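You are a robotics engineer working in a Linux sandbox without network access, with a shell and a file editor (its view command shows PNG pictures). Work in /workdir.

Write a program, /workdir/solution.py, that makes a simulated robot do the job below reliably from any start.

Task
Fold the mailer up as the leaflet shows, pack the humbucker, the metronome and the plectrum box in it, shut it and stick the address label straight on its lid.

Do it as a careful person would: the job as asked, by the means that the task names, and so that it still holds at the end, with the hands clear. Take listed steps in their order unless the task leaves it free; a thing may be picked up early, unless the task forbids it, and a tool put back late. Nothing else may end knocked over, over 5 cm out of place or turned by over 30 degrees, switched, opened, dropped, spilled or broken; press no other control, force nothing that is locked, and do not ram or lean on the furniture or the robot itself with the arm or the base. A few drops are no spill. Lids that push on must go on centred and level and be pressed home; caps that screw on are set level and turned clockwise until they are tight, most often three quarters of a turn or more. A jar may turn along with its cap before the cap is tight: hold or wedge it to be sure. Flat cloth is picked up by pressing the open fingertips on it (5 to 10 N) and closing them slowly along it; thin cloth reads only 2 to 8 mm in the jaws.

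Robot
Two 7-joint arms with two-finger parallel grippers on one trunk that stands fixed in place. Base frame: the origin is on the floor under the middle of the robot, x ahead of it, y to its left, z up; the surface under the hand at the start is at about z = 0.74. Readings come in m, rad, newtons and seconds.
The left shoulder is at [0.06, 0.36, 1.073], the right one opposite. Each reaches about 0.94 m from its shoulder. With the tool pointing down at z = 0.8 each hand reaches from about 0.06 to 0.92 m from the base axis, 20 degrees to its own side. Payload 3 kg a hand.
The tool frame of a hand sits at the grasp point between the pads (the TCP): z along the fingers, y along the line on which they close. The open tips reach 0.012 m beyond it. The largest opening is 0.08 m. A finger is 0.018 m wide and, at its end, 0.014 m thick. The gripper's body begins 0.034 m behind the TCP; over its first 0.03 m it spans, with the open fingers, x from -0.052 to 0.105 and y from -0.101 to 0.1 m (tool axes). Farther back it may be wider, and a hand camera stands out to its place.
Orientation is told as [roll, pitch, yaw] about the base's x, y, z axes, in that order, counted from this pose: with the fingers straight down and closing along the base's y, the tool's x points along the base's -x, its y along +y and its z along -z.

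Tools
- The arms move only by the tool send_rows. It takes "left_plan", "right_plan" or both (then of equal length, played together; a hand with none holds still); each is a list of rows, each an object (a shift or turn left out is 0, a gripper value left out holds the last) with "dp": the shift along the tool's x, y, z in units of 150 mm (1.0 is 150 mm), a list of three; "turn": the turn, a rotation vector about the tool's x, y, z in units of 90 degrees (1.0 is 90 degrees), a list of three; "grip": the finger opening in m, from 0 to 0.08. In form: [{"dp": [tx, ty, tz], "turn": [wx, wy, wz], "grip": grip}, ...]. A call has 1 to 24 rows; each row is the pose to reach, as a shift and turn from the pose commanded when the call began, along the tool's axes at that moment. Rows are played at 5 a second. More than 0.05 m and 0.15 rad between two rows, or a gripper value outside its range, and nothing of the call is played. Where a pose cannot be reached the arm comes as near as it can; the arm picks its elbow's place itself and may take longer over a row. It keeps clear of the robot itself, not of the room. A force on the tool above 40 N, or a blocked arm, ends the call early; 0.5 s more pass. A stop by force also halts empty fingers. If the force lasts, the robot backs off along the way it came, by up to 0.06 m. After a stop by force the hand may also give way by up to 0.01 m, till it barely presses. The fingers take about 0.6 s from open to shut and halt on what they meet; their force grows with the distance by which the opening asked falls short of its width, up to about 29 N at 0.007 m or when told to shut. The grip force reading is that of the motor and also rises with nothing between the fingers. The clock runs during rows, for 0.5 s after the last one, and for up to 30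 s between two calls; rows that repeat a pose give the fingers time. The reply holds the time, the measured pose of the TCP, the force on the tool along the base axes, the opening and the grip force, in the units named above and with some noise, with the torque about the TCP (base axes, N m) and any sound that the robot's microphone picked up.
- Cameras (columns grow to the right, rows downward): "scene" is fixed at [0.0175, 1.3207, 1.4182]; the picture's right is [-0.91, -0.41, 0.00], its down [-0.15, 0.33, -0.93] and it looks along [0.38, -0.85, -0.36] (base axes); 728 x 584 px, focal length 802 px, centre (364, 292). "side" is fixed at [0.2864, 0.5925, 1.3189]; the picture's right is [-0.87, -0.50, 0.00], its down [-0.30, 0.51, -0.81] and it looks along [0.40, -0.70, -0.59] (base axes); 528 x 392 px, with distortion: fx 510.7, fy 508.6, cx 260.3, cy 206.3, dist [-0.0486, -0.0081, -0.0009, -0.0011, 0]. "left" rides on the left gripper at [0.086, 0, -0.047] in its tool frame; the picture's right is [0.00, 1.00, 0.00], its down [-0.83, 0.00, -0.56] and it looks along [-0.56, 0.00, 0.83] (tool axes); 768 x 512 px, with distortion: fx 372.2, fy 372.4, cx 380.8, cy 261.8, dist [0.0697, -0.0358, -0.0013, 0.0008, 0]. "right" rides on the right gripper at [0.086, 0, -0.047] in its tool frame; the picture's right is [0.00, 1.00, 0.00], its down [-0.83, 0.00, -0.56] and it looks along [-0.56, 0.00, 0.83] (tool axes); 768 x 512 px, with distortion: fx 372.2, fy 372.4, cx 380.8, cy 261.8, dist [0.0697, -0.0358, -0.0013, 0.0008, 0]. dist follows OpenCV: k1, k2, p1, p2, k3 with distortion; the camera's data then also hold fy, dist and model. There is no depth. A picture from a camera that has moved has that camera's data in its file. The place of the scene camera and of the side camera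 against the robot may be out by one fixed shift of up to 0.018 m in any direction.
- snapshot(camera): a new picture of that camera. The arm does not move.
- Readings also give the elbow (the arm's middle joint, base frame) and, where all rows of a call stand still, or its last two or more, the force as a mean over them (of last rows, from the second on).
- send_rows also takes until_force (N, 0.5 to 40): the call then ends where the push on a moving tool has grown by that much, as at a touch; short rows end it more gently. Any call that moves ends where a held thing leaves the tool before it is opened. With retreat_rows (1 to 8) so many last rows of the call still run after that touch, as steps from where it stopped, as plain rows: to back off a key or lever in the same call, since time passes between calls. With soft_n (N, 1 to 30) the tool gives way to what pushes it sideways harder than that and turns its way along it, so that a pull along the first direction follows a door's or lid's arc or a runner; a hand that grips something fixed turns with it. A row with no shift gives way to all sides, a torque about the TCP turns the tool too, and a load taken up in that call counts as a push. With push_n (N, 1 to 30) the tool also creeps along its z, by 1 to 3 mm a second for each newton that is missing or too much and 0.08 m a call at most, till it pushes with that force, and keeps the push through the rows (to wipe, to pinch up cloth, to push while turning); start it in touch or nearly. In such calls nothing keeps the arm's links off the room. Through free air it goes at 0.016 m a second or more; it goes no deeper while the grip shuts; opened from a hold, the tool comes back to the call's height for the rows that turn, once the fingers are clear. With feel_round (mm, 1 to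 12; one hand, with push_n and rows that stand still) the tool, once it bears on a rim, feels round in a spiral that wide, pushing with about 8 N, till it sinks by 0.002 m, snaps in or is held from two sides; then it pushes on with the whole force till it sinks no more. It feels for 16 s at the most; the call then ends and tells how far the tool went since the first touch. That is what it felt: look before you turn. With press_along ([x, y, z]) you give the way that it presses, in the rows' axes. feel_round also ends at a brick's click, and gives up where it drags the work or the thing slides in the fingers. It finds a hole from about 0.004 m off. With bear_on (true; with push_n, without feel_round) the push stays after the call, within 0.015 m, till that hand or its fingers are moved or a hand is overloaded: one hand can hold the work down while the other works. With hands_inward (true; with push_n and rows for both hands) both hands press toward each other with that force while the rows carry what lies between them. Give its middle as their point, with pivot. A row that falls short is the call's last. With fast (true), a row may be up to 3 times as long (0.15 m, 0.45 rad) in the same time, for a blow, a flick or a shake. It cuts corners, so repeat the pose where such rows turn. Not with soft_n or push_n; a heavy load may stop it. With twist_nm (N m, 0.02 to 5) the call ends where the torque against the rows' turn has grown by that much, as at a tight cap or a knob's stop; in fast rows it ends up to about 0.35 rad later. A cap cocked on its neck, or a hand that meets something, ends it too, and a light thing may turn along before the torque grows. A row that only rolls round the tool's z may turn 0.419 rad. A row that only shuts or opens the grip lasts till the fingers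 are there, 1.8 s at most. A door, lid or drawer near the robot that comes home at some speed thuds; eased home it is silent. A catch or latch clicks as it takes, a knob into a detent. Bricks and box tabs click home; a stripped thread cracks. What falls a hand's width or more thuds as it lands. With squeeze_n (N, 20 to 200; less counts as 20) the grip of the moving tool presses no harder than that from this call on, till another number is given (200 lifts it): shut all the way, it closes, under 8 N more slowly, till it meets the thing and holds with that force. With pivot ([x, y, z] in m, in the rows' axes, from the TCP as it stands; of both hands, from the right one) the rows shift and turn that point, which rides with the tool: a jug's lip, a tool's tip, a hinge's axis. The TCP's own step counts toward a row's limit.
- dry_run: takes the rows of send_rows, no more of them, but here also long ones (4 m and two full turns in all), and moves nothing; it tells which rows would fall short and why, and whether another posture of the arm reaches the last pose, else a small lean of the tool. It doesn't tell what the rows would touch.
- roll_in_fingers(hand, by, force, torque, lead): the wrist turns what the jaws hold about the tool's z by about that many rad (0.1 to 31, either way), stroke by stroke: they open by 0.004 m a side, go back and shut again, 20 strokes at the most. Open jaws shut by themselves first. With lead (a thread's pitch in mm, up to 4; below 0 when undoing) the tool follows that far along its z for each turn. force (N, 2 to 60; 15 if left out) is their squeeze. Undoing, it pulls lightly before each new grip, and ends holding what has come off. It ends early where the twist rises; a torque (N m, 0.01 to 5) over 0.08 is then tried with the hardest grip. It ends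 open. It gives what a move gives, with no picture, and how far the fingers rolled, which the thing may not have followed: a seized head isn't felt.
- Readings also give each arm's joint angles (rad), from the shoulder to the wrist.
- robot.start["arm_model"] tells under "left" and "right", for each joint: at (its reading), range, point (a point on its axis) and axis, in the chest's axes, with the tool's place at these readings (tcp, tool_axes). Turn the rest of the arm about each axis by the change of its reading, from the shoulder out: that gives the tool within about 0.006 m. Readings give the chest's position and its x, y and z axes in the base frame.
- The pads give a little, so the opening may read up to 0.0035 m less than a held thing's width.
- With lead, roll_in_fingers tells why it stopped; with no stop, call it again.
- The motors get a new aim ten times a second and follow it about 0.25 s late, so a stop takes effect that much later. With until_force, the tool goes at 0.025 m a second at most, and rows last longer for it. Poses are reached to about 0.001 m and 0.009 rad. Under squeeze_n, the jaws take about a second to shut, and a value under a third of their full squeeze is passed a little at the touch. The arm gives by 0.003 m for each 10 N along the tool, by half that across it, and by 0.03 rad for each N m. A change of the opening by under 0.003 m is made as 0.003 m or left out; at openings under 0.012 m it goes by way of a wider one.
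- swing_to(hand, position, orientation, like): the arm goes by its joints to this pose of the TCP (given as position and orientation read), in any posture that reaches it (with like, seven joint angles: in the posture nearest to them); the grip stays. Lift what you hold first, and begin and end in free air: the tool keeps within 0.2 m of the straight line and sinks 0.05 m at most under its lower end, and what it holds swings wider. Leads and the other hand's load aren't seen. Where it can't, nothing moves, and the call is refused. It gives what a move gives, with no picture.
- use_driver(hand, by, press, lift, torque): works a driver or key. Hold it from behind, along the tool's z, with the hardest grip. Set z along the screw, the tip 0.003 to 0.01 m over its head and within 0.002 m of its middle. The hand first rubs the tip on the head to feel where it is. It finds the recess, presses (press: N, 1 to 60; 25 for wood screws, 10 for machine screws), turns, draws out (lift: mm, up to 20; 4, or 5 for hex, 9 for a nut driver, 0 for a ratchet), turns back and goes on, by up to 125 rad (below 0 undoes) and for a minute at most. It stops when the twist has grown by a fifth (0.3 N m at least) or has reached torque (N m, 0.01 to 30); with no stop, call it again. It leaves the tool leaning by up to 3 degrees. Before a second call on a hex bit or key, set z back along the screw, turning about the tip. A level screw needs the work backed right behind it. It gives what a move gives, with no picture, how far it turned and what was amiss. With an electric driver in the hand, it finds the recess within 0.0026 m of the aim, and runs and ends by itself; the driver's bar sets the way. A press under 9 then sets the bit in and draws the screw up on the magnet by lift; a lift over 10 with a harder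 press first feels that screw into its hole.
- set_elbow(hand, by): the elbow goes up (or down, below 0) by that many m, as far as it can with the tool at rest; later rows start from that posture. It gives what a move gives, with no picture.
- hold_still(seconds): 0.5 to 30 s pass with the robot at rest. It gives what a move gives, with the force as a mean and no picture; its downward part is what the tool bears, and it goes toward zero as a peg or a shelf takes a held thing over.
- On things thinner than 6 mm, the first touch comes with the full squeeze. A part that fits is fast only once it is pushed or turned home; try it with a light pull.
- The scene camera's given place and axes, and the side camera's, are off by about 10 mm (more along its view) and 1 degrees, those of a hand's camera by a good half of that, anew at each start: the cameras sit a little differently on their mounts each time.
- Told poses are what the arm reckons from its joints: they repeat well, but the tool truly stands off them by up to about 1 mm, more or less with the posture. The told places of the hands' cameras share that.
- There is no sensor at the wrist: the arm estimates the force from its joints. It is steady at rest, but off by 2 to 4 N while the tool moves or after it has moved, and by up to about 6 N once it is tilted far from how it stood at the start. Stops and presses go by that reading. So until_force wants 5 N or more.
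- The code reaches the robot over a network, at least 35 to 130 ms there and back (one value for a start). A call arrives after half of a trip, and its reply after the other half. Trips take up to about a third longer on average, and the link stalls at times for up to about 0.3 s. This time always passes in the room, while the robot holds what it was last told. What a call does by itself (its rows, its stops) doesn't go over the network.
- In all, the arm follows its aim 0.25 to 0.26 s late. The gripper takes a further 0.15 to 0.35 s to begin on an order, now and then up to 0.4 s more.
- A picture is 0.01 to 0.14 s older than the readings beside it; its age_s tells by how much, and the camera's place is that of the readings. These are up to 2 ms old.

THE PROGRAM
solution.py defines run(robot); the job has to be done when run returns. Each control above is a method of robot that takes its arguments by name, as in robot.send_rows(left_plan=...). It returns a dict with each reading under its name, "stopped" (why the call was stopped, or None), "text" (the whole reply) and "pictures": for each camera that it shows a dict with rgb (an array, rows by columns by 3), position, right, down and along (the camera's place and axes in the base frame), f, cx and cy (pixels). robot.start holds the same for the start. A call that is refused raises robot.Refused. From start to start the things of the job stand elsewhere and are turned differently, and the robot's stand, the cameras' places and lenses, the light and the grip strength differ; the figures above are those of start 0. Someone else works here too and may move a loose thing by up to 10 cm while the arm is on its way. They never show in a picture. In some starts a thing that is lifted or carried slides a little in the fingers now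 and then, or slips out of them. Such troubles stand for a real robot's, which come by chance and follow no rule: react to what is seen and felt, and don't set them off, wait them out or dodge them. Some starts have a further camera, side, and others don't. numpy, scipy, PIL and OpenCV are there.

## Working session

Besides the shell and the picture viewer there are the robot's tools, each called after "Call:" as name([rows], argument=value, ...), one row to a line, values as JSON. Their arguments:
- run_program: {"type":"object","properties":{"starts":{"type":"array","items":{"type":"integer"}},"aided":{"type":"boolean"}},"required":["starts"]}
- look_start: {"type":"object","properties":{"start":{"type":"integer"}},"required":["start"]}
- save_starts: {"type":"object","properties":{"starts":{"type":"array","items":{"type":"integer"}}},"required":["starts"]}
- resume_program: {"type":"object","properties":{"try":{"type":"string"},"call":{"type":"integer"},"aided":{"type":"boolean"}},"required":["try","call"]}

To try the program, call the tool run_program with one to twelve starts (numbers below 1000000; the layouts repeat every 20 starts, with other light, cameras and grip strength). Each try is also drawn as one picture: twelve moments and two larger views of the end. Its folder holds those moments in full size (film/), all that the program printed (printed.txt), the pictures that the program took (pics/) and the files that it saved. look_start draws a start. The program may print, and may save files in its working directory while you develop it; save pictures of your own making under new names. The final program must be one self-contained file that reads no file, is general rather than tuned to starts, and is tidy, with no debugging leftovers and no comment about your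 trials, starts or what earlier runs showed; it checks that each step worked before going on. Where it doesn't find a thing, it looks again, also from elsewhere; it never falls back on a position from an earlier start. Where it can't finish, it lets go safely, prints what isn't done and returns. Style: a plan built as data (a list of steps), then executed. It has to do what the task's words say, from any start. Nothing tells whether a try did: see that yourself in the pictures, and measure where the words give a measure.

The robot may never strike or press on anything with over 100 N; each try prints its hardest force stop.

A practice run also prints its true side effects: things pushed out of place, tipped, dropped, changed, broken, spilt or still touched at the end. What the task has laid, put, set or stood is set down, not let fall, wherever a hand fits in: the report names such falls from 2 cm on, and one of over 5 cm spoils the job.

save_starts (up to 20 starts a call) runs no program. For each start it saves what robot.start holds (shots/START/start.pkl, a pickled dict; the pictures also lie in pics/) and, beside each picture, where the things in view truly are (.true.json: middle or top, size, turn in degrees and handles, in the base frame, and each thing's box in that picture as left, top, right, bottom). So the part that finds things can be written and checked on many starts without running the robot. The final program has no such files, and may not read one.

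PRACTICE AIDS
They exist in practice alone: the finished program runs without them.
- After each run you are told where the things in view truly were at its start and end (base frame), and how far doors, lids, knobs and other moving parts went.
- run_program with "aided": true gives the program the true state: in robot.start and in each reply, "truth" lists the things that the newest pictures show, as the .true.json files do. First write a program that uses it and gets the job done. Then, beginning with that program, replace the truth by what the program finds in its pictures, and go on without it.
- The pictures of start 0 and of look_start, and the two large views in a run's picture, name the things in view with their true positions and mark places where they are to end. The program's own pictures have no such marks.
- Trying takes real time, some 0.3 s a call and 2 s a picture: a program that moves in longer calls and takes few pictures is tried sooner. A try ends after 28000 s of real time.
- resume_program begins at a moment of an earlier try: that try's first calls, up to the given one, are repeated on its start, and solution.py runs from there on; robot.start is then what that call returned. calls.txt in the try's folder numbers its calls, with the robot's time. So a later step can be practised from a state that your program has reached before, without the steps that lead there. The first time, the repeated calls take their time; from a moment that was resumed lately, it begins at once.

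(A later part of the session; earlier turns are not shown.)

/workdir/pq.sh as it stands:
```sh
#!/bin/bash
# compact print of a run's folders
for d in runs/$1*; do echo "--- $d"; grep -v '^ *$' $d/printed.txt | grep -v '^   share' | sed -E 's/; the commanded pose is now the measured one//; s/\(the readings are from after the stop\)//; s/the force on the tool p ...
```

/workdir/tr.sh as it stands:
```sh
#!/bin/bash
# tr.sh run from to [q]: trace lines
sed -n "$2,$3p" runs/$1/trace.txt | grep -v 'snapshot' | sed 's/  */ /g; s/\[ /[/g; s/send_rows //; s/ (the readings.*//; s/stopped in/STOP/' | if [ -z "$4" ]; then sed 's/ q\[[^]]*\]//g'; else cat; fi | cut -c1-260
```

```bash
cd /workdir; ./pq.sh 074 190
```

```text
--- runs/074_start21
== 0 find the things (call 0, t 0)
   mailer [521.  -17.8 -91.6] err [-0.   0.2 -0.6]  | 
   humb [587.2 333.1 -54.2] true [586. 333. 125.] metr [634.4 217.3  25.9] true [635. 217.  26.] plec [736.7 341.9 -39.1] true [737. 342. 141.] addr [ 645.9 -329.1 -109.3] true [ 647. -330. 
   edge 450.0 {'front': array([525.,  40., -90.]), 'left': array([520.,  10., -90.]), 'right': array([520., 120., -90.]), 'packing': array([520.,  60., -90.])} [array([  0.6, -13.3,  -0.9,  
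== 1 make room (call 41, t 45)
   mailer [521.  -17.8 -91.6] err [-0.   0.2 -0.6]  | 
   humb [590.6 350.7  15.5] true [ 591.  351. -165.] metr [709.8 239.6 -97.4] true [709. 240. -97.] plec [731.1 329.6 -97.5] true [731. 330.  82.] addr [ 645.9 -329.1 -109.3] true [ 647. -33
== 2 lay out the blank (call 98, t 125)
   mailer [524.9  39.8 -90.4] err [-0.1 -0.2 -0.4]  | 
== 3 raise the back wall (call 120, t 158)
   mailer [524.3  43.5 -88. ] err [0.3 0.5 0. ] bw25/24 | 
== 4 fold the front wall (call 140, t 191)
   mailer [528.9  42.6 -87.4] err [-4.1 -0.4 -0.4] f25/nan fw78/80 bw25/24 | 
== 5 fold the back wall (call 162, t 237)
   mailer [528.8  42.6 -87.8] err [-0.2 -0.4  0.2] bw82/82 fw81/80 l8/9 | 
== 6 bring the mailer within reach (call 185, t 301)
   mailer [528.8  42.6 -87.8] err [-0.2 -0.4  0.2] bw82/82 fw81/80 l8/9 | 
== 7 fold and lock the left end (call 185, t 301)
   [243] fold_end/lock_end:  heard: click
   mailer [519.5  10.7 -89.9] err [0.5 0.7 0.1] bw89/88 fw94/90 l5/6 | 
== 8 fold and lock the right end (call 258, t 431)
   [295] fold_end/lock_end: stopped in row 10 (right hand): the held thing left the tool
   [298] fold_end/lock_end: stopped in row 4 (right hand): 40 N 
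Trouble while trying to fold and lock the right end: stopped in row 4 (right hand): 40 N 
   [351] fold_end/lock_end:  heard: click
   mailer [521.3  61.  -90.6] err [ 0.3 -0.   0.4] bw90/89 fw93/90 l5/6 | 
== 9 pack the metronome (call 367, t 610)
   mailer [523.6  62.7 -91.5] err [ 0.6 -0.3 -0.5] l5/6 bw89/89 fw93/90 | 
   humb [590.6 350.7  15.5] true [ 591.  351. -165.] metr [525.2 101.9  -0.6] true [527. 104.  -1.] plec [731.1 329.6 -97.5] true [731. 330.  82.] addr [ 645.9 -329.1 -109.3] true [ 647. -33
== 10 pack the plectrum box (call 401, t 654)
   mailer [526.3  61.4 -90.1] err [ 0.3 -0.6 -0.1] l6/6 bw90/89 fw93/90 | 
   humb [590.6 350.7  15.5] true [ 591.  351. -165.] metr [525.2 101.9  -0.6] true [529. 103.   0.] plec [526.1  21.6  -1.5] true [529.  22. 179.] addr [ 645.9 -329.1 -109.3] true [ 647. -33
== 11 pack the humbucker (call 435, t 700)
   mailer [531.2  65.2 -90.5] err [ 0.2 -0.8 -0.5] l5/6 bw90/89 fw93/90 | 
   humb [529.8  61.4  -0.1] true [531.  66. 180.] metr [525.2 101.9  -0.6] true [535. 112.   4.] plec [526.1  21.6  -1.5] true [ 536.   13. -175.] addr [ 645.9 -329.1 -109.3] true [ 647. -33
== 12 fold the lid's left wing (call 474, t 755)
   mailer [466.6  43.5 -88. ] err [ 0.6 -0.5 -0. ] l33/33 llw96/20 bw89/89 fw93/90 liw90/84 | tf/8
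== 13 fold the lid's right wing (call 502, t 804)
   [522] fold_wing:  heard: thud
   mailer [466.6  43.5 -88. ] err [160.6 -16.5  20. ] l2/35 rlw94/-1 llw96/-4 riw90/84 bw89/89 fw93/90 liw90/84 | 
Giving up: the mailer does not look as it should
Not done: fold the lid's right wing, crease the tuck flap, fold the tuck flap, shut the lid, lay the label on the lid, press the label on straight
--- runs/074_start27
== 0 find the things (call 0, t 0)
   mailer [ 445.6 -116.2 -112.9] err [-0.4 -0.2  0.1]  | 
   humb [549.  197.4  86.6] true [549. 197.  87.] metr [435.6 355.2   4.8] true [435. 356.   5.] plec [610.3 312.  -24.9] true [611. 312. -25.] addr [ 580.9 -385.1  -61.5] true [ 581. -386. 
   edge 300.0 {'front': array([375.,  40., -90.]), 'left': array([460.,  10., -90.]), 'right': array([480., 120., -90.]), 'packing': array([510.,  60., -90.])} [array([-0.6,  2.2, -0.1, -0.3
== 1 make room (call 41, t 46)
   [63] make_room/pick: stopped in row 8 (left hand): 40 N 
Trouble while trying to make room: stopped in row 8 (left hand): 40 N 
Trouble while trying to make room: the plectrum box could not be picked up
Trouble while trying to make room: the plectrum box could not be picked up
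   mailer [ 445.6 -116.2 -112.9] err [-0.4 -0.2  0.1]  | 
   humb [549.  197.4  86.6] true [549. 197.  87.] metr [435.6 355.2   4.8] true [435. 356.   5.] plec [610.3 313.3 -25.2] true [611. 312. -25.] addr [ 580.9 -385.1  -61.5] true [ 581. -386. 
Not done: make room, lay out the blank, raise the back wall, fold the front wall, fold the back wall, bring the mailer within reach, fold and lock the left end, fold and lock the right end, 
--- runs/074_start29
== 0 find the things (call 0, t 0)
   mailer [508.6 -60.5  40.4] err [-0.4  0.5  0.4]  | 
   humb [524.9 278.9 -17.3] true [526. 279. -17.] metr [416.  268.9  28.8] true [ 417.  269. -151.] plec [740.7 316.7  19.6] true [ 742.  317. -160.] addr [ 630.2 -321.   -90.1] true [ 631. 
   edge 349.5 {'front': array([424.5,  40. , -90. ]), 'left': array([510.,  10., -90.]), 'right': array([510., 120., -90.]), 'packing': array([510.,  60., -90.])} [array([ 0.2, -2.4,  3.7, -
== 1 make room (call 41, t 48)
   mailer [508.6 -60.5  40.4] err [-0.4  0.5  0.4]  | 
   humb [580.5 349.9  14.6] true [581. 351.  15.] metr [408.8 299.3 -97. ] true [409. 299.  83.] plec [740.7 316.7  19.6] true [ 742.  317. -160.] addr [ 630.2 -321.   -90.1] true [ 631. -32
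== 2 lay out the blank (call 77, t 103)
   mailer [426.6  39.8 -89.4] err [-0.4 -0.2 -0.4]  | 
== 3 raise the back wall (call 128, t 204)
   mailer [424.8  42.7 -87.8] err [-0.2 -0.3  0.2] bw25/24 | 
== 4 fold the front wall (call 148, t 239)
   mailer [428.9  42.1 -87.1] err [-5.1  0.1 -0.1] f24/nan fw79/80 bw25/24 | 
== 5 fold the back wall (call 171, t 288)
   mailer [428.2  42.4 -87.6] err [-0.8 -0.6 -0.6] bw82/82 fw80/79 l9/9 | 
== 6 bring the mailer within reach (call 191, t 347)
   mailer [428.2  42.4 -87.6] err [-0.8 -0.6 -0.6] bw82/82 fw80/79 l9/9 | 
== 7 fold and lock the left end (call 191, t 347)
   [249] fold_end/lock_end:  heard: click
   mailer [509.   10.2 -90.1] err [-1.   1.2 -0.1] bw88/88 fw94/90 l6/6 | 
== 8 fold and lock the right end (call 264, t 483)
   [302] fold_end/lock_end: stopped in row 4 (right hand): the held thing left the tool
   [310] fold_end/lock_end:  heard: click
   mailer [509.5  59.2 -90.5] err [-0.5 -0.8 -0.5] bw89/89 fw93/90 l6/6 | 
== 9 pack the metronome (call 326, t 594)
   mailer [510.8  60.  -90.8] err [-0.2 -0.   0.2] l6/6 bw89/89 fw93/90 | 
   humb [580.5 349.9  14.6] true [581. 351.  15.] metr [513.4 100.2  -0.5] true [515. 100. 179.] plec [740.7 316.7  19.6] true [ 742.  317. -160.] addr [ 630.2 -321.   -90.1] true [ 631. -32
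== 10 pack the plectrum box (call 360, t 642)
   mailer [511.8  59.4 -90.4] err [-0.2  0.4 -0.4] l6/6 bw89/89 fw93/90 | 
   humb [580.5 349.9  14.6] true [581. 351.  15.] metr [513.4 100.2  -0.5] true [516. 100. 180.] plec [513.7  18.9  -0.8] true [516.  19. 179.] addr [ 630.2 -321.   -90.1] true [ 631. -321. 
== 11 pack the humbucker (call 392, t 685)
   mailer [516.1  58.5 -89.8] err [-0.9 -0.5  0.2] l6/6 bw89/89 fw93/90 | 
   humb [515.3  59.4  -0.4] true [518.  59.   0.] metr [513.4 100.2  -0.5] true [521. 114. 179.] plec [513.7  18.9  -0.8] true [ 521.    2. -178.] addr [ 630.2 -321.   -90.1] true [ 631. -32
== 12 fold the lid's left wing (call 431, t 743)
   mailer [514.5  59.1 -89.8] err [-0.5  0.1  0.2] l28/32 llw95/90 bw90/89 fw93/90 | 
== 13 fold the lid's right wing (call 464, t 799)
   mailer [644.7  62.  -88.2] err [-1.3  1.  -0.2] l37/47 rlw32/-5 llw95/89 bw90/90 fw95/90 riw90/84 | 
Not done: fold the lid's right wing, crease the tuck flap, fold the tuck flap, shut the lid, lay the label on the lid, press the label on straight
--- runs/074_start36
== 0 find the things (call 0, t 0)
   mailer [566.5 -14.4  95.6] err [-0.5 -0.4 -0.4]  | 
   humb [401.8 230.4  48.1] true [ 402.  231. -131.] metr [549.5 337.7  67.3] true [550. 338.  68.] plec [651.  233.3 -85.4] true [652. 233. -86.] addr [ 423.4 -272.2  -90.5] true [ 423. -27
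   edge 299.5 {'front': array([374.5,  40. , -90. ]), 'left': array([510.,  15., -90.]), 'right': array([510., 165., -90.]), 'packing': array([510.,  60., -90.])} [array([ 0.1, -1.2,  0.1, -
== 1 make room (call 41, t 48)
   mailer [566.5 -14.4  95.6] err [-0.5 -0.4 -0.4]  | 
   humb [758.9 307.6 -30. ] true [759. 308. 150.] metr [400.5 350.  -74.8] true [401. 350. -75.] plec [699.6 270.   59.8] true [ 700.  270. -120.] addr [ 423.4 -272.2  -90.5] true [ 423. -27
== 2 lay out the blank (call 98, t 139)
   mailer [377.8  39.5 270.5] err [ -0.2  -0.5 360.5]  | 
== 3 raise the back wall (call 184, t 314)
   mailer [374.8  41.5 272.7] err [ -0.2  -0.5 359.7] bw25/24 | 
== 4 fold the front wall (call 204, t 348)
   mailer [378.2  41.  273.2] err [ -4.8  -1.  360.2] f24/nan fw80/80 bw25/23 | 
== 5 fold the back wall (call 227, t 398)
   mailer [373.2  40.6 271.3] err [  0.2  -0.4 360.3] bw82/82 fw80/80 l7/8 | 
== 6 bring the mailer within reach (call 247, t 456)
   mailer [373.2  40.6 271.3] err [  0.2  -0.4 360.3] bw82/82 fw80/80 l7/8 | 
== 7 fold and lock the left end (call 247, t 456)
   [305] fold_end/lock_end:  heard: click
   mailer [509.   17.1 -89.8] err [0.  1.1 0.2] bw89/88 fw94/90 l4/5 | 
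== 8 fold and lock the right end (call 320, t 596)
   [357] fold_end/lock_end: stopped in row 10 (right hand): the held thing left the tool
   [360] fold_end/lock_end:  heard: click
   mailer [510.5  59.9 -90.2] err [ 0.5 -0.1 -0.2] bw90/89 fw93/90 l3/5 | 
== 9 pack the metronome (call 376, t 700)
   mailer [512.3  60.1 -90.6] err [ 0.3 -0.9  0.4] l3/5 bw90/89 fw94/90 | 
   humb [758.9 307.6 -30. ] true [759. 308. 150.] metr [514.2 100.8  -0.2] true [518. 102.  -1.] plec [699.6 270.   59.8] true [ 700.  270. -120.] addr [ 423.4 -272.2  -90.5] true [ 423. -27
== 10 pack the plectrum box (call 410, t 746)
   mailer [516.3  58.1 -88.3] err [ 0.3 -0.9 -0.3] l3/5 bw90/89 fw94/90 | 
   humb [758.9 307.6 -30. ] true [759. 308. 150.] metr [514.2 100.8  -0.2] true [520. 100.   1.] plec [515.4  19.1  -0.6] true [516.  18.  -1.] addr [ 423.4 -272.2  -90.5] true [ 423. -272. 
== 11 pack the humbucker (call 445, t 799)
   mailer [519.9  58.4 -88.2] err [-0.1 -0.6 -0.2] l3/5 bw91/89 fw94/90 | 
   humb [519.8  58.2   1.7] true [ 520.   58. -178.] metr [514.2 100.8  -0.2] true [525. 104.   1.] plec [515.4  19.1  -0.6] true [520.   1.   2.] addr [ 423.4 -272.2  -90.5] true [ 423. -27
== 12 fold the lid's left wing (call 486, t 864)
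   mailer [519.9  58.4 -88.2] err [-13.1  15.4  -3.2] l2/38 llw94/85 bw91/89 fw94/90 riw90/84 | tf/11
Giving up: the mailer does not look as it should
Not done: fold the lid's left wing, fold the lid's right wing, crease the tuck flap, fold the tuck flap, shut the lid, lay the label on the lid, press the label on straight
--- runs/074_start38
== 0 find the things (call 0, t 0)
   mailer [ 435.3   84.7 -160.1] err [ 0.3  0.7 -0.1]  | 
   humb [348.5 230.3 -86.9] true [349. 230. -87.] metr [416.4 315.2 -84. ] true [416. 315. -84.] plec [304.3 370.1 -13.5] true [304. 370. 167.] addr [ 423.3 -334.3  -93.1] true [ 423. -335. 
   edge 250.0 {'front': array([325.,  40., -90.]), 'left': array([480.,  10., -90.]), 'right': array([485., 115., -90.]), 'packing': array([510.,  60., -90.])} [array([-1.8, -5.4, -3.2, -0.9
== 1 make room (call 41, t 44)
   mailer [ 435.3   84.7 -160.1] err [ 0.3  0.7 -0.1]  | 
   humb [391.2 401.2  14.8] true [392. 400.  15.] metr [381.  319.4 -97.2] true [380. 319. -97.] plec [304.3 370.1 -13.5] true [304. 370. 167.] addr [ 423.3 -334.3  -93.1] true [ 423. -335. 
== 2 lay out the blank (call 77, t 92)
   mailer [326.5  40.4 -89.7] err [-0.5  0.4  0.3]  | 
== 3 raise the back wall (call 113, t 156)
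   mailer [321.   40.4 -89.6] err [0.  0.4 0.4] bw24/23 | 
== 4 fold the front wall (call 133, t 189)
   mailer [324.4  39.9 -89.1] err [-3.6 -0.1 -0.1] f23/nan fw80/80 bw23/22 | 
== 5 fold the back wall (call 156, t 236)
   [164] fold_back_wall: stopped in row 8 (left hand): 40 N 
Trouble while trying to fold the back wall: stopped in row 8 (left hand): 40 N 
   mailer [ 275.5   59.  -105.7] err [-0.5  0.   0.3] bw81/81 fw80/79 l12/11 | 
== 6 bring the mailer within reach (call 219, t 357)
   mailer [400.9  62.6 -89.7] err [-0.1 -0.4  0.3] bw78/77 fw80/80 l10/10 | 
== 7 fold and lock the left end (call 232, t 378)
   [273] fold_end/lock_end/square_up/leave_front_wall: stopped in row 1 (left hand): the held thing left the tool
   [277] fold_end/lock_end/square_up/leave_front_wall/swing: stopped (left hand): the held thing left the tool
   [293] fold_end/lock_end:  heard: click
   mailer [479.5  10.1 -89.9] err [0.5 1.1 0.1] bw89/88 fw94/90 l6/8 | 
== 8 fold and lock the right end (call 308, t 510)
   [347] fold_end/lock_end:  heard: click
   mailer [511.6  60.1 -90.7] err [0.6 0.1 0.3] bw90/89 fw93/90 l7/8 | 
== 9 pack the metronome (call 363, t 605)
   mailer [514.9  60.6 -91.3] err [-0.1 -0.4 -0.3] l7/8 bw90/89 fw93/90 | 
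   humb [391.2 401.2  14.8] true [392. 400.  15.] metr [515.6 101.1  -0.7] true [520. 101.  -2.] plec [304.3 370.1 -13.5] true [304. 370. 167.] addr [ 423.3 -334.3  -93.1] true [ 423. -335. 
== 10 pack the plectrum box (call 397, t 648)
   [403] pack/pick/sight/views_from/travel:  left hand out of reach, approached as far as the arm can: row 5 (row 5: joint 2, 4 at its end (1 is at the shoulder); short by 0.006 m and 0.0 ra
Trouble while trying to pack the plectrum box: a pose is out of reach
   [431] pack/pick/sight/views_from/travel:  left hand out of reach, approached as far as the arm can: row 5 (row 5: the arm would meet the robot's body; short by 0.019 m and 0.017 rad)
Trouble while trying to pack the plectrum box: a pose is out of reach
   [459] pack/pick/sight/views_from/travel:  left hand out of reach, approached as far as the arm can: row 5 (row 5: joint 2, 4 at its end (1 is at the shoulder); short by 0.006 m and 0.0 ra
Trouble while trying to pack the plectrum box: a pose is out of reach
   mailer [514.9  60.3 -91.4] err [-0.1 -0.7 -0.4] l8/8 bw89/89 fw93/90 | 
   humb [391.2 401.2  14.8] true [392. 400.  15.] metr [515.6 101.1  -0.7] true [520. 101.  -2.] plec [304.3 370.1 -13.5] true [304. 370. 167.] addr [ 423.3 -334.3  -93.1] true [ 423. -335. 
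Not done: pack the plectrum box, pack the humbucker, fold the lid's left wing, fold the lid's right wing, crease the tuck flap, fold the tuck flap, shut the lid, lay the label on the lid, pr
--- runs/074_start43
== 0 find the things (call 0, t 0)
   mailer [457.4 -35.4 -88. ] err [-0.6 -0.4 -0. ]  | 
   humb [414.2 228.6  31.5] true [ 415.  229. -148.] metr [588.9 278.7   7.6] true [ 590.  279. -172.] plec [541.1 180.8  37.1] true [541. 181.  37.] addr [ 453.3 -342.3  -96.1] true [ 454. 
   edge 299.5 {'front': array([374.5,  40. , -90. ]), 'left': array([500.,  15., -90.]), 'right': array([480., 135., -90.]), 'packing': array([510.,  60., -90.])} [array([ 7.1,  3.2,  4.9, -
== 1 make room (call 41, t 47)
   mailer [457.4 -35.4 -88. ] err [-0.6 -0.4 -0. ]  | 
   humb [380.4 309.9  37.6] true [ 381.  310. -142.] metr [590.3 361.   14.9] true [ 591.  361. -165.] plec [690.6 270.3 -75.2] true [690. 270. -75.] addr [ 453.3 -342.3  -96.1] true [ 454. 
== 2 lay out the blank (call 96, t 126)
   mailer [376.8  39.7 -89.7] err [-0.2  0.7  0.3]  | 
== 3 raise the back wall (call 118, t 164)
   mailer [372.7  40.7 -89.6] err [-0.3 -0.3  0.4] bw24/24 | 
== 4 fold the front wall (call 138, t 199)
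   mailer [375.6  40.2 -89.3] err [-4.4  0.2 -0.3] f24/nan fw79/80 bw24/23 | 
== 5 fold the back wall (call 161, t 248)
   mailer [374.   40.8 -89.9] err [-0.  -0.2  0.1] bw81/82 fw80/80 l9/9 | 
== 6 bring the mailer within reach (call 181, t 306)
   mailer [374.   40.8 -89.9] err [-0.  -0.2  0.1] bw81/82 fw80/80 l9/9 | 
== 7 fold and lock the left end (call 181, t 306)
   [293] fold_end/lock_end/square_up: stopped in row 23 (left hand): the held thing left the tool
   [305] fold_end/lock_end:  heard: click
   mailer [500.1  14.6 -90.3] err [ 0.1  1.6 -0.3] bw89/88 fw94/90 l5/6 | 
== 8 fold and lock the right end (call 320, t 544)
   [357] fold_end/lock_end: stopped in row 10 (right hand): the held thing left the tool
   [359] fold_end/lock_end: stopped in row 7 (right hand): the held thing left the tool
   [367] fold_end/lock_end:  heard: click
   mailer [511.   57.6 -90.4] err [ 0.  -0.4 -0.4] bw90/89 fw93/90 l5/6 | 
== 9 pack the metronome (call 383, t 656)
   mailer [513.6  57.9 -90.7] err [ 0.6 -0.1  0.3] l5/6 bw89/89 fw93/90 | 
   humb [380.4 309.9  37.6] true [ 381.  310. -142.] metr [514.9  98.6  -0.4] true [519.  99. 179.] plec [690.6 270.3 -75.2] true [690. 270. -75.] addr [ 453.3 -342.3  -96.1] true [ 454. -34
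== 10 pack the plectrum box (call 415, t 696)
   mailer [517.9  55.6 -88.1] err [-0.1 -0.4 -0.1] l6/6 bw89/89 fw94/90 | 
   humb [380.4 309.9  37.6] true [ 381.  310. -142.] metr [514.9  98.6  -0.4] true [ 522.   96. -178.] plec [516.6  16.8  -0.7] true [520.  17.  -2.] addr [ 453.3 -342.3  -96.1] true [ 454. 
== 11 pack the humbucker (call 449, t 742)
   mailer [521.9  55.7 -87.9] err [-0.1 -0.3  0.1] l5/6 bw89/89 fw94/90 | 
   humb [521.4  55.7   1.9] true [ 523.   56. -178.] metr [514.9  98.6  -0.4] true [ 528.  105. -180.] plec [516.6  16.8  -0.7] true [525.  -3.   5.] addr [ 453.3 -342.3  -96.1] true [ 454. 
== 12 fold the lid's left wing (call 490, t 802)
   mailer [521.9  55.7 -87.9] err [-25.1  -2.3   0.1] l2/28 llw94/48 bw89/89 fw94/90 riw90/84 | tf/8
Giving up: the mailer does not look as it should
Not done: fold the lid's left wing, fold the lid's right wing, crease the tuck flap, fold the tuck flap, shut the lid, lay the label on the lid, press the label on straight
--- runs/074_start50
== 0 find the things (call 0, t 0)
   mailer [ 550.5  -23.  -121.5] err [-0.5 -0.  -0.5]  | 
   humb [470.2 196.5  27.9] true [472. 196.  29.] metr [499.5 335.8  73.8] true [501. 335.  74.] plec [648.  274.5  23.9] true [ 650.  274. -156.] addr [ 628.1 -358.5  -70. ] true [ 629. -36
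   edge 348.5 {'front': array([423.5,  40. , -90. ]), 'left': array([510.,  10., -90.]), 'right': array([510., 120., -90.]), 'packing': array([510.,  60., -90.])} [array([ 1.1, -3.5, -1.9, -
== 1 make room (call 41, t 44)
   mailer [ 550.5  -23.  -121.5] err [-0.5 -0.  -0.5]  | 
   humb [409.7 310.  -97.7] true [411. 308. -97.] metr [558.8 359.9 -98. ] true [559. 358.  82.] plec [719.7 209.1 -52. ] true [721. 208. 128.] addr [ 628.1 -358.5  -70. ] true [ 629. -360. 
== 2 lay out the blank (call 111, t 136)
   [125] lay_out_blank/move:  heard: thud
   mailer [426.3  39.7 -89.5] err [-0.7  0.7  0.5]  | 
== 3 raise the back wall (call 147, t 197)
   mailer [422.8  40.1 -89.2] err [-1.2  0.1 -0.2] bw24/24 | 
== 4 fold the front wall (call 167, t 229)
   mailer [427.4  39.5 -88.6] err [-4.6  0.5  0.4] f24/nan fw79/79 bw24/23 | 
== 5 fold the back wall (call 190, t 275)
   mailer [428.   39.3 -89.1] err [-1.   0.3 -0.1] bw82/82 fw80/79 l9/9 | 
== 6 bring the mailer within reach (call 210, t 330)
   mailer [428.   39.3 -89.1] err [-1.   0.3 -0.1] bw82/82 fw80/79 l9/9 | 
== 7 fold and lock the left end (call 210, t 330)
   [268] fold_end/lock_end:  heard: click
   mailer [509.3  11.9 -90.5] err [-0.7  1.9  0.5] bw88/88 fw94/90 l6/6 | 
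== 8 fold and lock the right end (call 283, t 459)
   [328] fold_end/lock_end:  heard: click
   mailer [510.1  58.1 -90.4] err [ 0.1  0.1 -0.4] bw89/89 fw93/90 l6/6 | 
== 9 pack the metronome (call 354, t 572)
   mailer [510.7  58.3 -90.7] err [-0.3  0.3  0.3] l6/6 bw89/89 fw93/90 | 
   humb [409.7 310.  -97.7] true [411. 308. -97.] metr [513.9  99.   -0.4] true [514.  99. 180.] plec [719.7 209.1 -52. ] true [721. 208. 128.] addr [ 628.1 -358.5  -70. ] true [ 629. -360. 
== 10 pack the plectrum box (call 398, t 626)
   mailer [512.5  57.7 -89.8] err [-0.5 -0.3  0.2] l6/6 bw89/89 fw93/90 | 
   humb [409.7 310.  -97.7] true [411. 308. -97.] metr [513.9  99.   -0.4] true [ 515.   99. -179.] plec [513.7  17.3  -0.7] true [516.  18. 179.] addr [ 628.1 -358.5  -70. ] true [ 629. -36
== 11 pack the humbucker (call 442, t 680)
   [471] pack/gather: stopped in row 3 (left hand): 40 N 
Trouble while trying to pack the humbucker: stopped in row 3 (left hand): 40 N 
   [502] pack/spread: stopped in row 13 (left hand): 40 N 
Trouble while trying to pack the humbucker: stopped in row 13 (left hand): 40 N 
   [533] pack/spread: stopped in row 13 (left hand): 40 N 
Trouble while trying to pack the humbucker: stopped in row 13 (left hand): 40 N 
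   mailer [521.2  56.1 -89.3] err [-0.8  0.1 -0.3] l7/6 bw89/89 fw93/90 | 
   humb [409.8 309.7 -98.1] true [522.  58.   1.] metr [513.9  99.   -0.4] true [525. 118. 179.] plec [513.7  17.3  -0.7] true [ 527.    0. -177.] addr [ 628.1 -358.5  -70. ] true [ 629. -36
Not done: pack the humbucker, fold the lid's left wing, fold the lid's right wing, crease the tuck flap, fold the tuck flap, shut the lid, lay the label on the lid, press the label on straig
--- runs/074_start71
== 0 find the things (call 0, t 0)
   mailer [ 374.4    9.6 -115.6] err [-0.6 -0.4  0.4]  | 
   humb [589.6 361.2  69.5] true [590. 361.  70.] metr [534.5 265.2 -11.4] true [535. 266. -12.] plec [438.8 264.9 -17.4] true [439. 265. -18.] addr [ 543.2 -341.2 -123.1] true [ 543. -342. 
   edge 250.5 {'front': array([325.5,  40. , -90. ]), 'left': array([510.,  10., -90.]), 'right': array([460., 120., -90.]), 'packing': array([510.,  60., -90.])} [array([-2.9, -4.2,  6.9, -
== 1 make room (call 41, t 46)
   mailer [ 374.4    9.6 -115.6] err [-0.6 -0.4  0.4]  | 
   humb [689.3 320.7 -76.2] true [690. 321. 104.] metr [559.9 359.1 -75.2] true [561. 359. -75.] plec [410.4 299.  -98. ] true [411. 299. -98.] addr [ 543.2 -341.2 -123.1] true [ 543. -342. 
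== 2 lay out the blank (call 113, t 147)
   mailer [324.   39.7 -90.6] err [ 0.  -0.3  0.4]  | 
== 3 raise the back wall (call 159, t 226)
   mailer [320.1  39.6 -90.2] err [-0.9 -0.4 -0.2] bw24/24 | 
== 4 fold the front wall (call 179, t 259)
   mailer [323.3  38.8 -89.9] err [-4.7 -0.2  0.1] f24/nan fw79/80 bw24/23 | 
== 5 fold the back wall (call 202, t 308)
   mailer [297.9  38.1 -97.8] err [-0.1  0.1  0.2] bw79/81 fw80/80 l3/1 | 
== 6 bring the mailer within reach (call 222, t 367)
   mailer [402.1  41.8 -89.6] err [ 0.1 -0.2  0.4] bw78/77 fw80/80 l-0/1 | 
== 7 fold and lock the left end (call 235, t 386)
   [299] fold_end/lock_end:  heard: click
   mailer [509.7  10.7 -89.9] err [-0.3  0.7  0.1] bw89/88 fw94/90 l-2/-1 lwt90/81 liw90/98 | 
== 8 fold and lock the right end (call 314, t 528)
   [359] fold_end/lock_end:  heard: click
   mailer [509.5  58.5 -90.1] err [ 0.5 -0.5 -0.1] bw91/89 fw94/90 l-3/-0 lwt90/81 liw90/98 | 
== 9 pack the metronome (call 375, t 634)
   mailer [509.3  58.4 -90.1] err [ 0.3 -0.6 -0.1] l-2/-0 bw90/89 fw94/90 lwt90/81 liw90/98 | 
   humb [689.3 320.7 -76.2] true [690. 321. 104.] metr [513.1  99.5  -0.1] true [513. 100.   0.] plec [410.4 299.  -98. ] true [411. 299. -98.] addr [ 543.2 -341.2 -123.1] true [ 543. -342. 
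== 10 pack the plectrum box (call 409, t 680)
   mailer [509.2  58.2 -90.1] err [ 0.2 -0.8 -0.1] l-3/-0 bw91/89 fw94/90 lwt90/81 liw90/98 | 
   humb [689.3 320.7 -76.2] true [690. 321. 104.] metr [513.1  99.5  -0.1] true [513. 100.   0.] plec [512.7  17.4  -0.1] true [514.  18.   0.] addr [ 543.2 -341.2 -123.1] true [ 543. -342. 
== 11 pack the humbucker (call 443, t 726)
   mailer [509.5  58.5 -90.1] err [-0.5 -0.5 -0.1] l-3/-0 bw91/89 fw94/90 lwt90/81 liw90/98 | 
   humb [512.7  58.2  -0.1] true [512.  57. 180.] metr [513.1  99.5  -0.1] true [515. 105.   0.] plec [512.7  17.4  -0.1] true [515.   2.   2.] addr [ 543.2 -341.2 -123.1] true [ 543. -342. 
== 12 fold the lid's left wing (call 489, t 793)
   mailer [510.6  57.8 -90.4] err [-0.4 -0.2 -0.4] l-2/-0 llw97/102 bw90/90 fw94/90 lwt90/81 liw90/98 | 
== 13 fold the lid's right wing (call 517, t 847)
   mailer [511.7  58.4 -90. ] err [-0.3 -0.6  0. ] l-2/-1 rlw94/102 llw97/102 bw90/90 fw94/90 lwt90/81 liw90/98 | 
== 14 crease the tuck flap (call 545, t 898)
   mailer [511.9  58.9 -89.9] err [-0.1 -0.1  0.1] l2/1 tf28/26 rlw94/102 llw98/102 bw90/90 fw94/90 liw90/84 | 
== 15 fold the tuck flap (call 571, t 945)
   mailer [511.9  59.2 -90. ] err [-0.1 -0.8  0. ] l2/1 tf50/48 rlw94/102 llw98/102 bw89/89 fw94/90 liw90/84 | 
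== 16 shut the lid (call 596, t 986)
   [615] shut_lid: stopped in row 1 (right hand): the held thing left the tool
   [618] shut_lid: stopped in row 1 (right hand): the held thing left the tool
   mailer [511.8  59.9 -90. ] err [-0.2 -0.1  0. ] l90/89 tf90/90 rlw90/102 llw90/102 bw92/91 fw93/89 liw90/84 | 
== 17 lay the label on the lid (call 636, t 1052)
   label in hand [512.6  42.4 -90.1] meant [511.8  42.9 -90. ]
   true label {'centre': [0.513, 0.043, 0.803], 'yaw': -90.0, 'tilt': 3, 'foot_top_z': [0.792, 0.814]}
   label on lid [514.1  44.7 -90.7] {'centre': [0.515, 0.044, 0.794], 'yaw': -91.0, 'tilt': 3, 'foot_top_z': [0.792, 0.796]}
   mailer [511.8  59.9 -90. ] err [-2.2 -2.1  1. ] l90/91 tf90/88 rlw90/101 llw90/102 bw92/91 fw93/89 liw90/84 | 
   humb [512.7  58.2  -0.1] true [516.  60. 179.] metr [513.1  99.5  -0.1] true [519. 108.  -1.] plec [512.7  17.4  -0.1] true [519.   5.  -1.] addr [ 542.3 -342.6 -123.5] true [515.  44. -9
== 18 press the label on straight (call 664, t 1104)
   label on lid [514.1  44.7 -90.6] {'centre': [0.515, 0.044, 0.794], 'yaw': -91.0, 'tilt': 3, 'foot_top_z': [0.792, 0.796]}
   label on lid [514.4  44.9 -90.6] {'centre': [0.515, 0.045, 0.794], 'yaw': -91.0, 'tilt': 3, 'foot_top_z': [0.792, 0.796]}
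   mailer [511.8  59.9 -90. ] err [-3.2 -3.1  1. ] l90/92 tf90/88 rlw90/101 llw90/102 bw92/91 fw93/89 liw90/84 | 
   humb [512.7  58.2  -0.1] true [516.  60. 179.] metr [513.1  99.5  -0.1] true [519. 108.  -1.] plec [512.7  17.4  -0.1] true [519.   5.  -1.] addr [ 542.3 -342.6 -123.5] true [515.  45. -9
The mailer is packed, shut and labelled.
```

```bash
cd /workdir; ./tr.sh 074_start43 494 512; echo; ./tr.sh 074_start71 493 512; echo;  ./tr.sh 074_start29 435 450; echo; ./tr.sh 074_start21 478 494
```

```text
494 fold_wing/swing t=809.1 L p[514.9 255.5 982.4] F[-1.6 0.8 -0.9] w79.9 R p[556.6 17.6 992.8] F[-1.7 -2.2 0.6] w50.0 
495 fold_wing t=810.5 L p[514.9 255.7 982.5] F[-0.5 0.7 -0.8] w79.9 R p[561.1 55.5 922.3] F[-1.7 -4.5 -0.8] w50.0 
496 fold_wing/pinch/grip t=812.1 L p[514.9 255.5 982.4] F[-0.5 0.7 -1. ] w79.9 R p[561. 55.4 922.5] F[-1.9 -4.5 -0.6] w2.6 
497 fold_wing t=812.9 L p[514.8 255.4 982.5] F[-0.5 0.7 -0.9] w79.9 R p[566.5 55.6 922.9] F[0. -3.9 1.8] w2.6 
498 fold_wing t=816.1 L p[514.7 255.5 982.6] F[-0.8 1.5 -1.3] w79.9 R p[583.8 56.4 922.5] F[0.2 -3.6 12.8] w2.6 
499 fold_wing t=817.6 L p[514.5 255.5 982.7] F[-0.8 1.5 -1.2] w79.9 R p[585.1 56.1 920.7] F[-0.2 -3. 22.6] w2.6 
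500 swing_to fold_wing/swing t=820.9 L p[580.4 257.6 916.1] F[-1.1 -1.2 -1.6] w79.9 R p[584.4 56.2 898.6] F[3.7 -1.1 9.1] w2.6 
501 hold_still fold_wing/swing/wait t=822.0 L p[580.2 257.6 916.1] F[-1.1 -1.2 -1.7] w79.9 R p[584.3 56.1 898.4] F[3.5 -1.3 8.8] w2.6 
502 fold_wing/swing t=823.3 L p[580.2 257.6 915.4] F[-0.7 -1.5 -1.3] w0.0 R p[584. 56.2 897.8] F[3.3 -2.1 8.5] w2.6 
503 fold_wing t=828.5 L p[556.9 120.7 857.2] F[-4.3 3.4 -1.2] w0.0 R p[582.8 56.1 893.7] F[2.7 -5.2 -1. ] w2.6 
504 hold_still fold_wing/wait t=835.2 L p[557. 120.2 857.5] F[-4.2 2.9 -1.7] w0.0 R p[582.2 55.8 893.7] F[3.4 -5.1 -1. ] w2.6 
505 fold_wing t=837.8 L p[550.1 220.5 920.4] F[-1.7 1.7 -2.3] w0.0 R p[582. 56.1 893.7] F[-0.7 -3.7 0.1] w2.6 
506 swing_to fold_wing/swing t=841.1 L p[514.6 255.7 982.5] F[-0.6 0.4 -0.9] w0.0 R p[581.8 56.3 893.5] F[-0.5 -2.7 -0.5] w2.6 
507 hold_still fold_wing/swing/wait t=842.2 L p[514.5 255.7 982.4] F[-0.7 0.4 -0.9] w0.0 R p[581.8 56.3 893.5] F[-0.5 -2.7 -0.7] w2.6 
508 fold_wing/swing t=843.5 L p[514.7 255.6 981.4] F[-0.7 0.1 -0.7] w79.9 R p[581.8 56.3 893.5] F[-0.3 -2.7 -1.1] w2.6 
509 fold_wing t=844.8 L p[514.7 255.5 981.5] F[-0.6 -0.3 -1.4] w79.9 R p[582.5 56.5 909.3] F[-0.9 -3.3 -1.6] w29.6 
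510 fold_wing t=846.4 L p[514.8 255.2 981.5] F[0.4 -0.1 1.2] w79.9 R p[568.3 17.9 992.6] F[-1.6 -5.7 -1.2] w39.6 
511 swing_to fold_wing/swing t=848.6 L p[514.9 255.3 981.4] F[0.8 1.1 0.6] w79.9 R p[528.8 -144.4 982. ] F[-1.3 -2.4 -0.7] w39.6 
512 hold_still fold_wing/swing/wait t=849.7 L p[514.8 255.5 981.4] F[0.7 1.1 0.7] w79.9 R p[528.8 -144.4 982. ] F[-1.3 -2.3 -0.7] w39.6 

493 fold_wing/swing t=800.9 L p[510.1 258.7 982.1] F[1.3 0.8 0.5] w80.0 R p[570.5 19.1 992.9] F[1.8 -0.2 -1. ] w49.9 
494 fold_wing t=802.1 L p[510. 258.7 982.2] F[0.9 0.7 0.7] w80.0 R p[567.5 56.7 922.6] F[2.1 -0.8 0. ] w49.9 
495 fold_wing/pinch/grip t=803.9 L p[510. 258.7 982.1] F[1. 0.9 0.7] w80.0 R p[567.1 56.9 922.5] F[1.6 -0.6 0.5] w2.7 
496 fold_wing t=805.0 L p[510. 258.7 982.1] F[0.8 0.5 0.5] w80.0 R p[554.6 56.6 922.3] F[3.6 1. 1.4] w2.7 
497 fold_wing t=808.0 L p[509.9 258.7 982.2] F[0.7 0.7 0.5] w80.0 R p[571. 56.7 922.2] F[2.5 0.2 13.4] w2.7 
498 fold_wing t=809.4 L p[509.6 258.7 982.4] F[0.9 0.6 0.7] w80.0 R p[571.9 56.8 922.2] F[2.9 -1.5 25.9] w2.7 
499 swing_to fold_wing/swing t=812.6 L p[575.4 258.2 916.3] F[-3.6 -0.3 -0.4] w80.0 R p[571.9 56.8 922.1] F[2.7 -0.8 24.4] w2.7 
500 hold_still fold_wing/swing/wait t=813.7 L p[575.2 258.1 916.2] F[-3.6 -0.3 -0.5] w80.0 R p[571.9 56.8 922.1] F[2.7 -0.8 24.1] w2.7 
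501 fold_wing/swing t=815.3 L p[575. 257.8 915.6] F[-2.6 0.4 -0.4] w0.0 R p[571.9 56.8 922.1] F[3. -0.4 23.7] w2.7 
502 fold_wing t=820.5 L p[546.3 122.8 857.4] F[-7. 6.2 -1.6] w0.0 R p[572.7 56.4 921.9] F[6.3 -0.5 23.1] w2.7 
503 hold_still fold_wing/wait t=827.1 L p[546.3 122.3 857.5] F[-6.5 5.6 -0.9] w0.0 R p[572.6 56.1 921.8] F[5.8 -1.1 23.1] w2.7 
504 fold_wing t=829.8 L p[543.7 221.2 921. ] F[-2.3 0.3 -0.2] w0.0 R p[572.9 56.1 921.7] F[4.6 -1.1 25.5] w2.7 
505 swing_to fold_wing/swing t=832.9 L p[509.3 258.6 982.5] F[0.4 0.5 -0.3] w0.0 R p[572.7 56.1 921.6] F[2.8 -1.8 24.5] w2.7 
506 hold_still fold_wing/swing/wait t=834.0 L p[509.2 258.4 982.3] F[0.2 0.4 -0.3] w0.0 R p[572.7 56.1 921.6] F[2.6 -1.9 24.7] w2.7 
507 fold_wing/swing t=835.3 L p[510.6 258.8 982. ] F[0.5 1.4 0.2] w80.0 R p[572.7 56.2 921.6] F[2.5 -1.9 24.8] w2.7 
508 fold_wing t=836.5 L p[511. 258.8 981.7] F[0.4 1.2 0.3] w80.0 R p[570.5 57.2 924.3] F[1.6 -1.1 -0.5] w29.6 
509 fold_wing t=838.5 L p[510.7 259. 981.7] F[0.5 1. 1. ] w80.0 R p[553.4 19.7 993.6] F[0.8 1.5 -2.8] w39.6 
510 swing_to fold_wing/swing t=840.8 L p[510.7 259. 981.7] F[0.3 1.3 0.8] w80.0 R p[509.2 -141. 982.2] F[2.9 2.4 -1.1] w39.6 
511 hold_still fold_wing/swing/wait t=841.9 L p[510.7 259. 981.7] F[0.3 1.3 0.9] w80.0 R p[509.2 -140.8 982.2] F[2.9 2.4 -0.9] w39.6 
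512 fold_wing/swing t=844.0 L p[510.7 259. 981.7] F[0.3 1.1 0.8] w80.0 R p[508.3 -142.2 982. ] F[0.7 0.4 -3.4] w79.7 

435 fold_wing/swing t=748.9 L p[514.9 258.4 982. ] F[-0.1 0.2 -1. ] w80.0 R p[546.5 19.4 992.7] F[-1.2 0. -0.6] w49.6 
436 fold_wing t=750.1 L p[514.8 258.2 982. ] F[0. 0.7 -0.6] w80.0 R p[553.8 56.6 922.2] F[-1. 0.1 0.5] w49.6 
437 fold_wing/pinch/grip t=752.0 L p[514.9 258.4 981.9] F[-0.2 0.3 -1.1] w80.0 R p[553.6 56.9 922.2] F[-1.4 0. 1.1] w2.7 
438 fold_wing t=752.8 L p[514.7 258.3 982.1] F[-0.2 0.6 -1.4] w80.0 R p[561.1 57.1 922.7] F[-1.2 0.6 3. ] w2.7 
439 fold_wing t=755.9 L p[514.7 258.4 982. ] F[-0.5 1.7 -1.5] w80.0 R p[577.7 57.2 922.6] F[-0.8 1.4 14.9] w2.7 
440 fold_wing t=757.3 L p[514.5 258.4 982.2] F[-0.6 1.7 -1.4] w80.0 R p[579.6 57. 921.9] F[-0.1 0.6 24.2] w2.7 
441 swing_to fold_wing/swing t=760.6 L p[580.8 258.4 916.1] F[-1.3 0.7 0.5] w80.0 R p[579. 57. 920.9] F[1.3 2.5 23.5] w2.7 
442 hold_still fold_wing/swing/wait t=761.7 L p[580.6 258.4 916.2] F[-1.3 0.6 0.4] w80.0 R p[579. 57. 920.9] F[1.3 2. 23.4] w2.7 
443 fold_wing/swing t=763.0 L p[581.3 258.8 915.9] F[-0.4 0.4 0.4] w0.0 R p[579. 57. 920.8] F[1.3 1.9 23.3] w2.7 
444 fold_wing t=768.4 L p[552.8 121.9 858. ] F[-0.9 3.8 -1.4] w0.0 R p[579.2 56.9 919. ] F[2.4 -1. 22.9] w2.7 
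445 hold_still fold_wing/wait t=775.0 L p[553.1 121.4 857.6] F[-1.1 1.9 -2.3] w0.0 R p[578.6 56.9 900.3] F[2. -0.6 10.4] w2.7 
446 fold_wing t=777.7 L p[549.8 222.1 920.8] F[0.7 0.6 -0.9] w0.0 R p[577.8 56.9 898.6] F[1.3 -0.4 6.9] w2.7 
447 swing_to fold_wing/swing t=780.9 L p[515.4 258.5 982. ] F[0.1 -1. -0.2] w0.0 R p[577.7 57. 898.4] F[1.9 -0.3 5.5] w2.7 
448 hold_still fold_wing/swing/wait t=782.1 L p[515.3 258.4 981.8] F[0.1 -1. -0.2] w0.0 R p[577.7 57. 898.4] F[1.7 -0.3 5.6] w2.7 
449 fold_wing/swing t=783.4 L p[515.1 258.4 981.9] F[0.1 -0.8 -0.1] w79.9 R p[577.7 57. 898.4] F[1.8 -0.2 5.5] w2.7 
450 fold_wing t=784.6 L p[515.1 258.4 981.9] F[0.3 -0.5 0.3] w79.9 R p[577.1 57.2 911.1] F[-0.4 0.7 2. ] w29.8 

478 fold_wing/swing t=760.9 L p[532.8 265.5 982.2] F[-0.1 -1. 1.1] w79.9 R p[563. 25.5 992. ] F[0.6 -1.4 0. ] w49.7 
479 fold_wing t=762.1 L p[532.8 265.3 982.3] F[0.3 -1. 0.6] w79.9 R p[570.4 62.4 921.9] F[-0.1 -1.3 -1.7] w49.7 
480 fold_wing/pinch/grip t=763.5 L p[532.8 265.5 982.2] F[0.2 -1. 0.4] w79.9 R p[570. 62.8 921.9] F[-0.3 -1.5 -1.8] w2.5 
481 fold_wing t=764.3 L p[532.6 265.5 982.3] F[0.2 -1. 0.4] w79.9 R p[575.7 62.7 922.4] F[-1.4 -2. 2.2] w2.5 
482 fold_wing t=767.3 L p[532.6 265.4 982.4] F[0.5 -0.5 0.5] w79.9 R p[592.4 62.6 922.3] F[-0.4 0.4 12.1] w2.5 
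483 fold_wing t=768.7 L p[532.4 265.5 982.4] F[0.5 -0.4 0.5] w79.9 R p[594. 62.7 920.8] F[0.2 1.7 22.8] w2.5 
484 swing_to fold_wing/swing t=771.9 L p[598.8 264.2 915.6] F[-2.8 1.2 -1.7] w79.9 R p[593.1 62.4 898.5] F[1.1 0. 8.8] w2.5 
485 hold_still fold_wing/swing/wait t=773.0 L p[598.3 264. 915.8] F[-2.5 0.8 -1.6] w79.9 R p[593. 62.4 898.3] F[0.9 -0.1 8.8] w2.5 
486 fold_wing/swing t=774.5 L p[599. 264.4 916.1] F[-2.8 0.7 -1.6] w0.0 R p[592.9 62.4 898.1] F[0.7 0. 8.5] w2.5 
487 fold_wing t=779.7 L p[568.5 128.8 857.9] F[-7.8 4.3 0.6] w0.0 R p[591.8 61. 893.2] F[1.8 -2. 0. ] w2.5 
488 hold_still fold_wing/wait t=786.3 L p[568.5 128.6 857.8] F[-7.4 4. 0.3] w0.0 R p[591.5 61. 893.1] F[1.4 -2.1 0.1] w2.5 
489 fold_wing t=788.9 L p[567. 228.8 920.9] F[-2.9 0.5 0.1] w0.0 R p[590.6 62.2 893.2] F[-0.4 -0.5 0.3] w2.5 
490 swing_to fold_wing/swing t=792.1 L p[533.1 265.6 982.4] F[1. -0.2 -0.8] w0.0 R p[590.4 62.4 893.2] F[-1.3 -0.7 0.3] w2.5 
491 hold_still fold_wing/swing/wait t=793.1 L p[533.1 265.5 982.2] F[1. -0.2 -1.1] w0.0 R p[590.5 62.4 893.1] F[-1.2 -0.6 0.1] w2.5 
492 fold_wing/swing t=794.5 L p[532.2 264.8 981.5] F[1. -0.6 -1.2] w79.9 R p[590.5 62.4 893.2] F[-1.4 -0.6 -0.1] w2.5 
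493 fold_wing t=795.7 L p[532.3 264.8 981.6] F[0.8 -0.4 -1.1] w79.9 R p[592.1 62.6 909.2] F[-0.9 0.7 -0.7] w29.5 
494 fold_wing t=797.1 L p[532.7 264.9 981.6] F[0.6 0. -0.7] w79.9 R p[574.5 26.1 992. ] F[-0.7 0.2 -1.2] w39.6 
```

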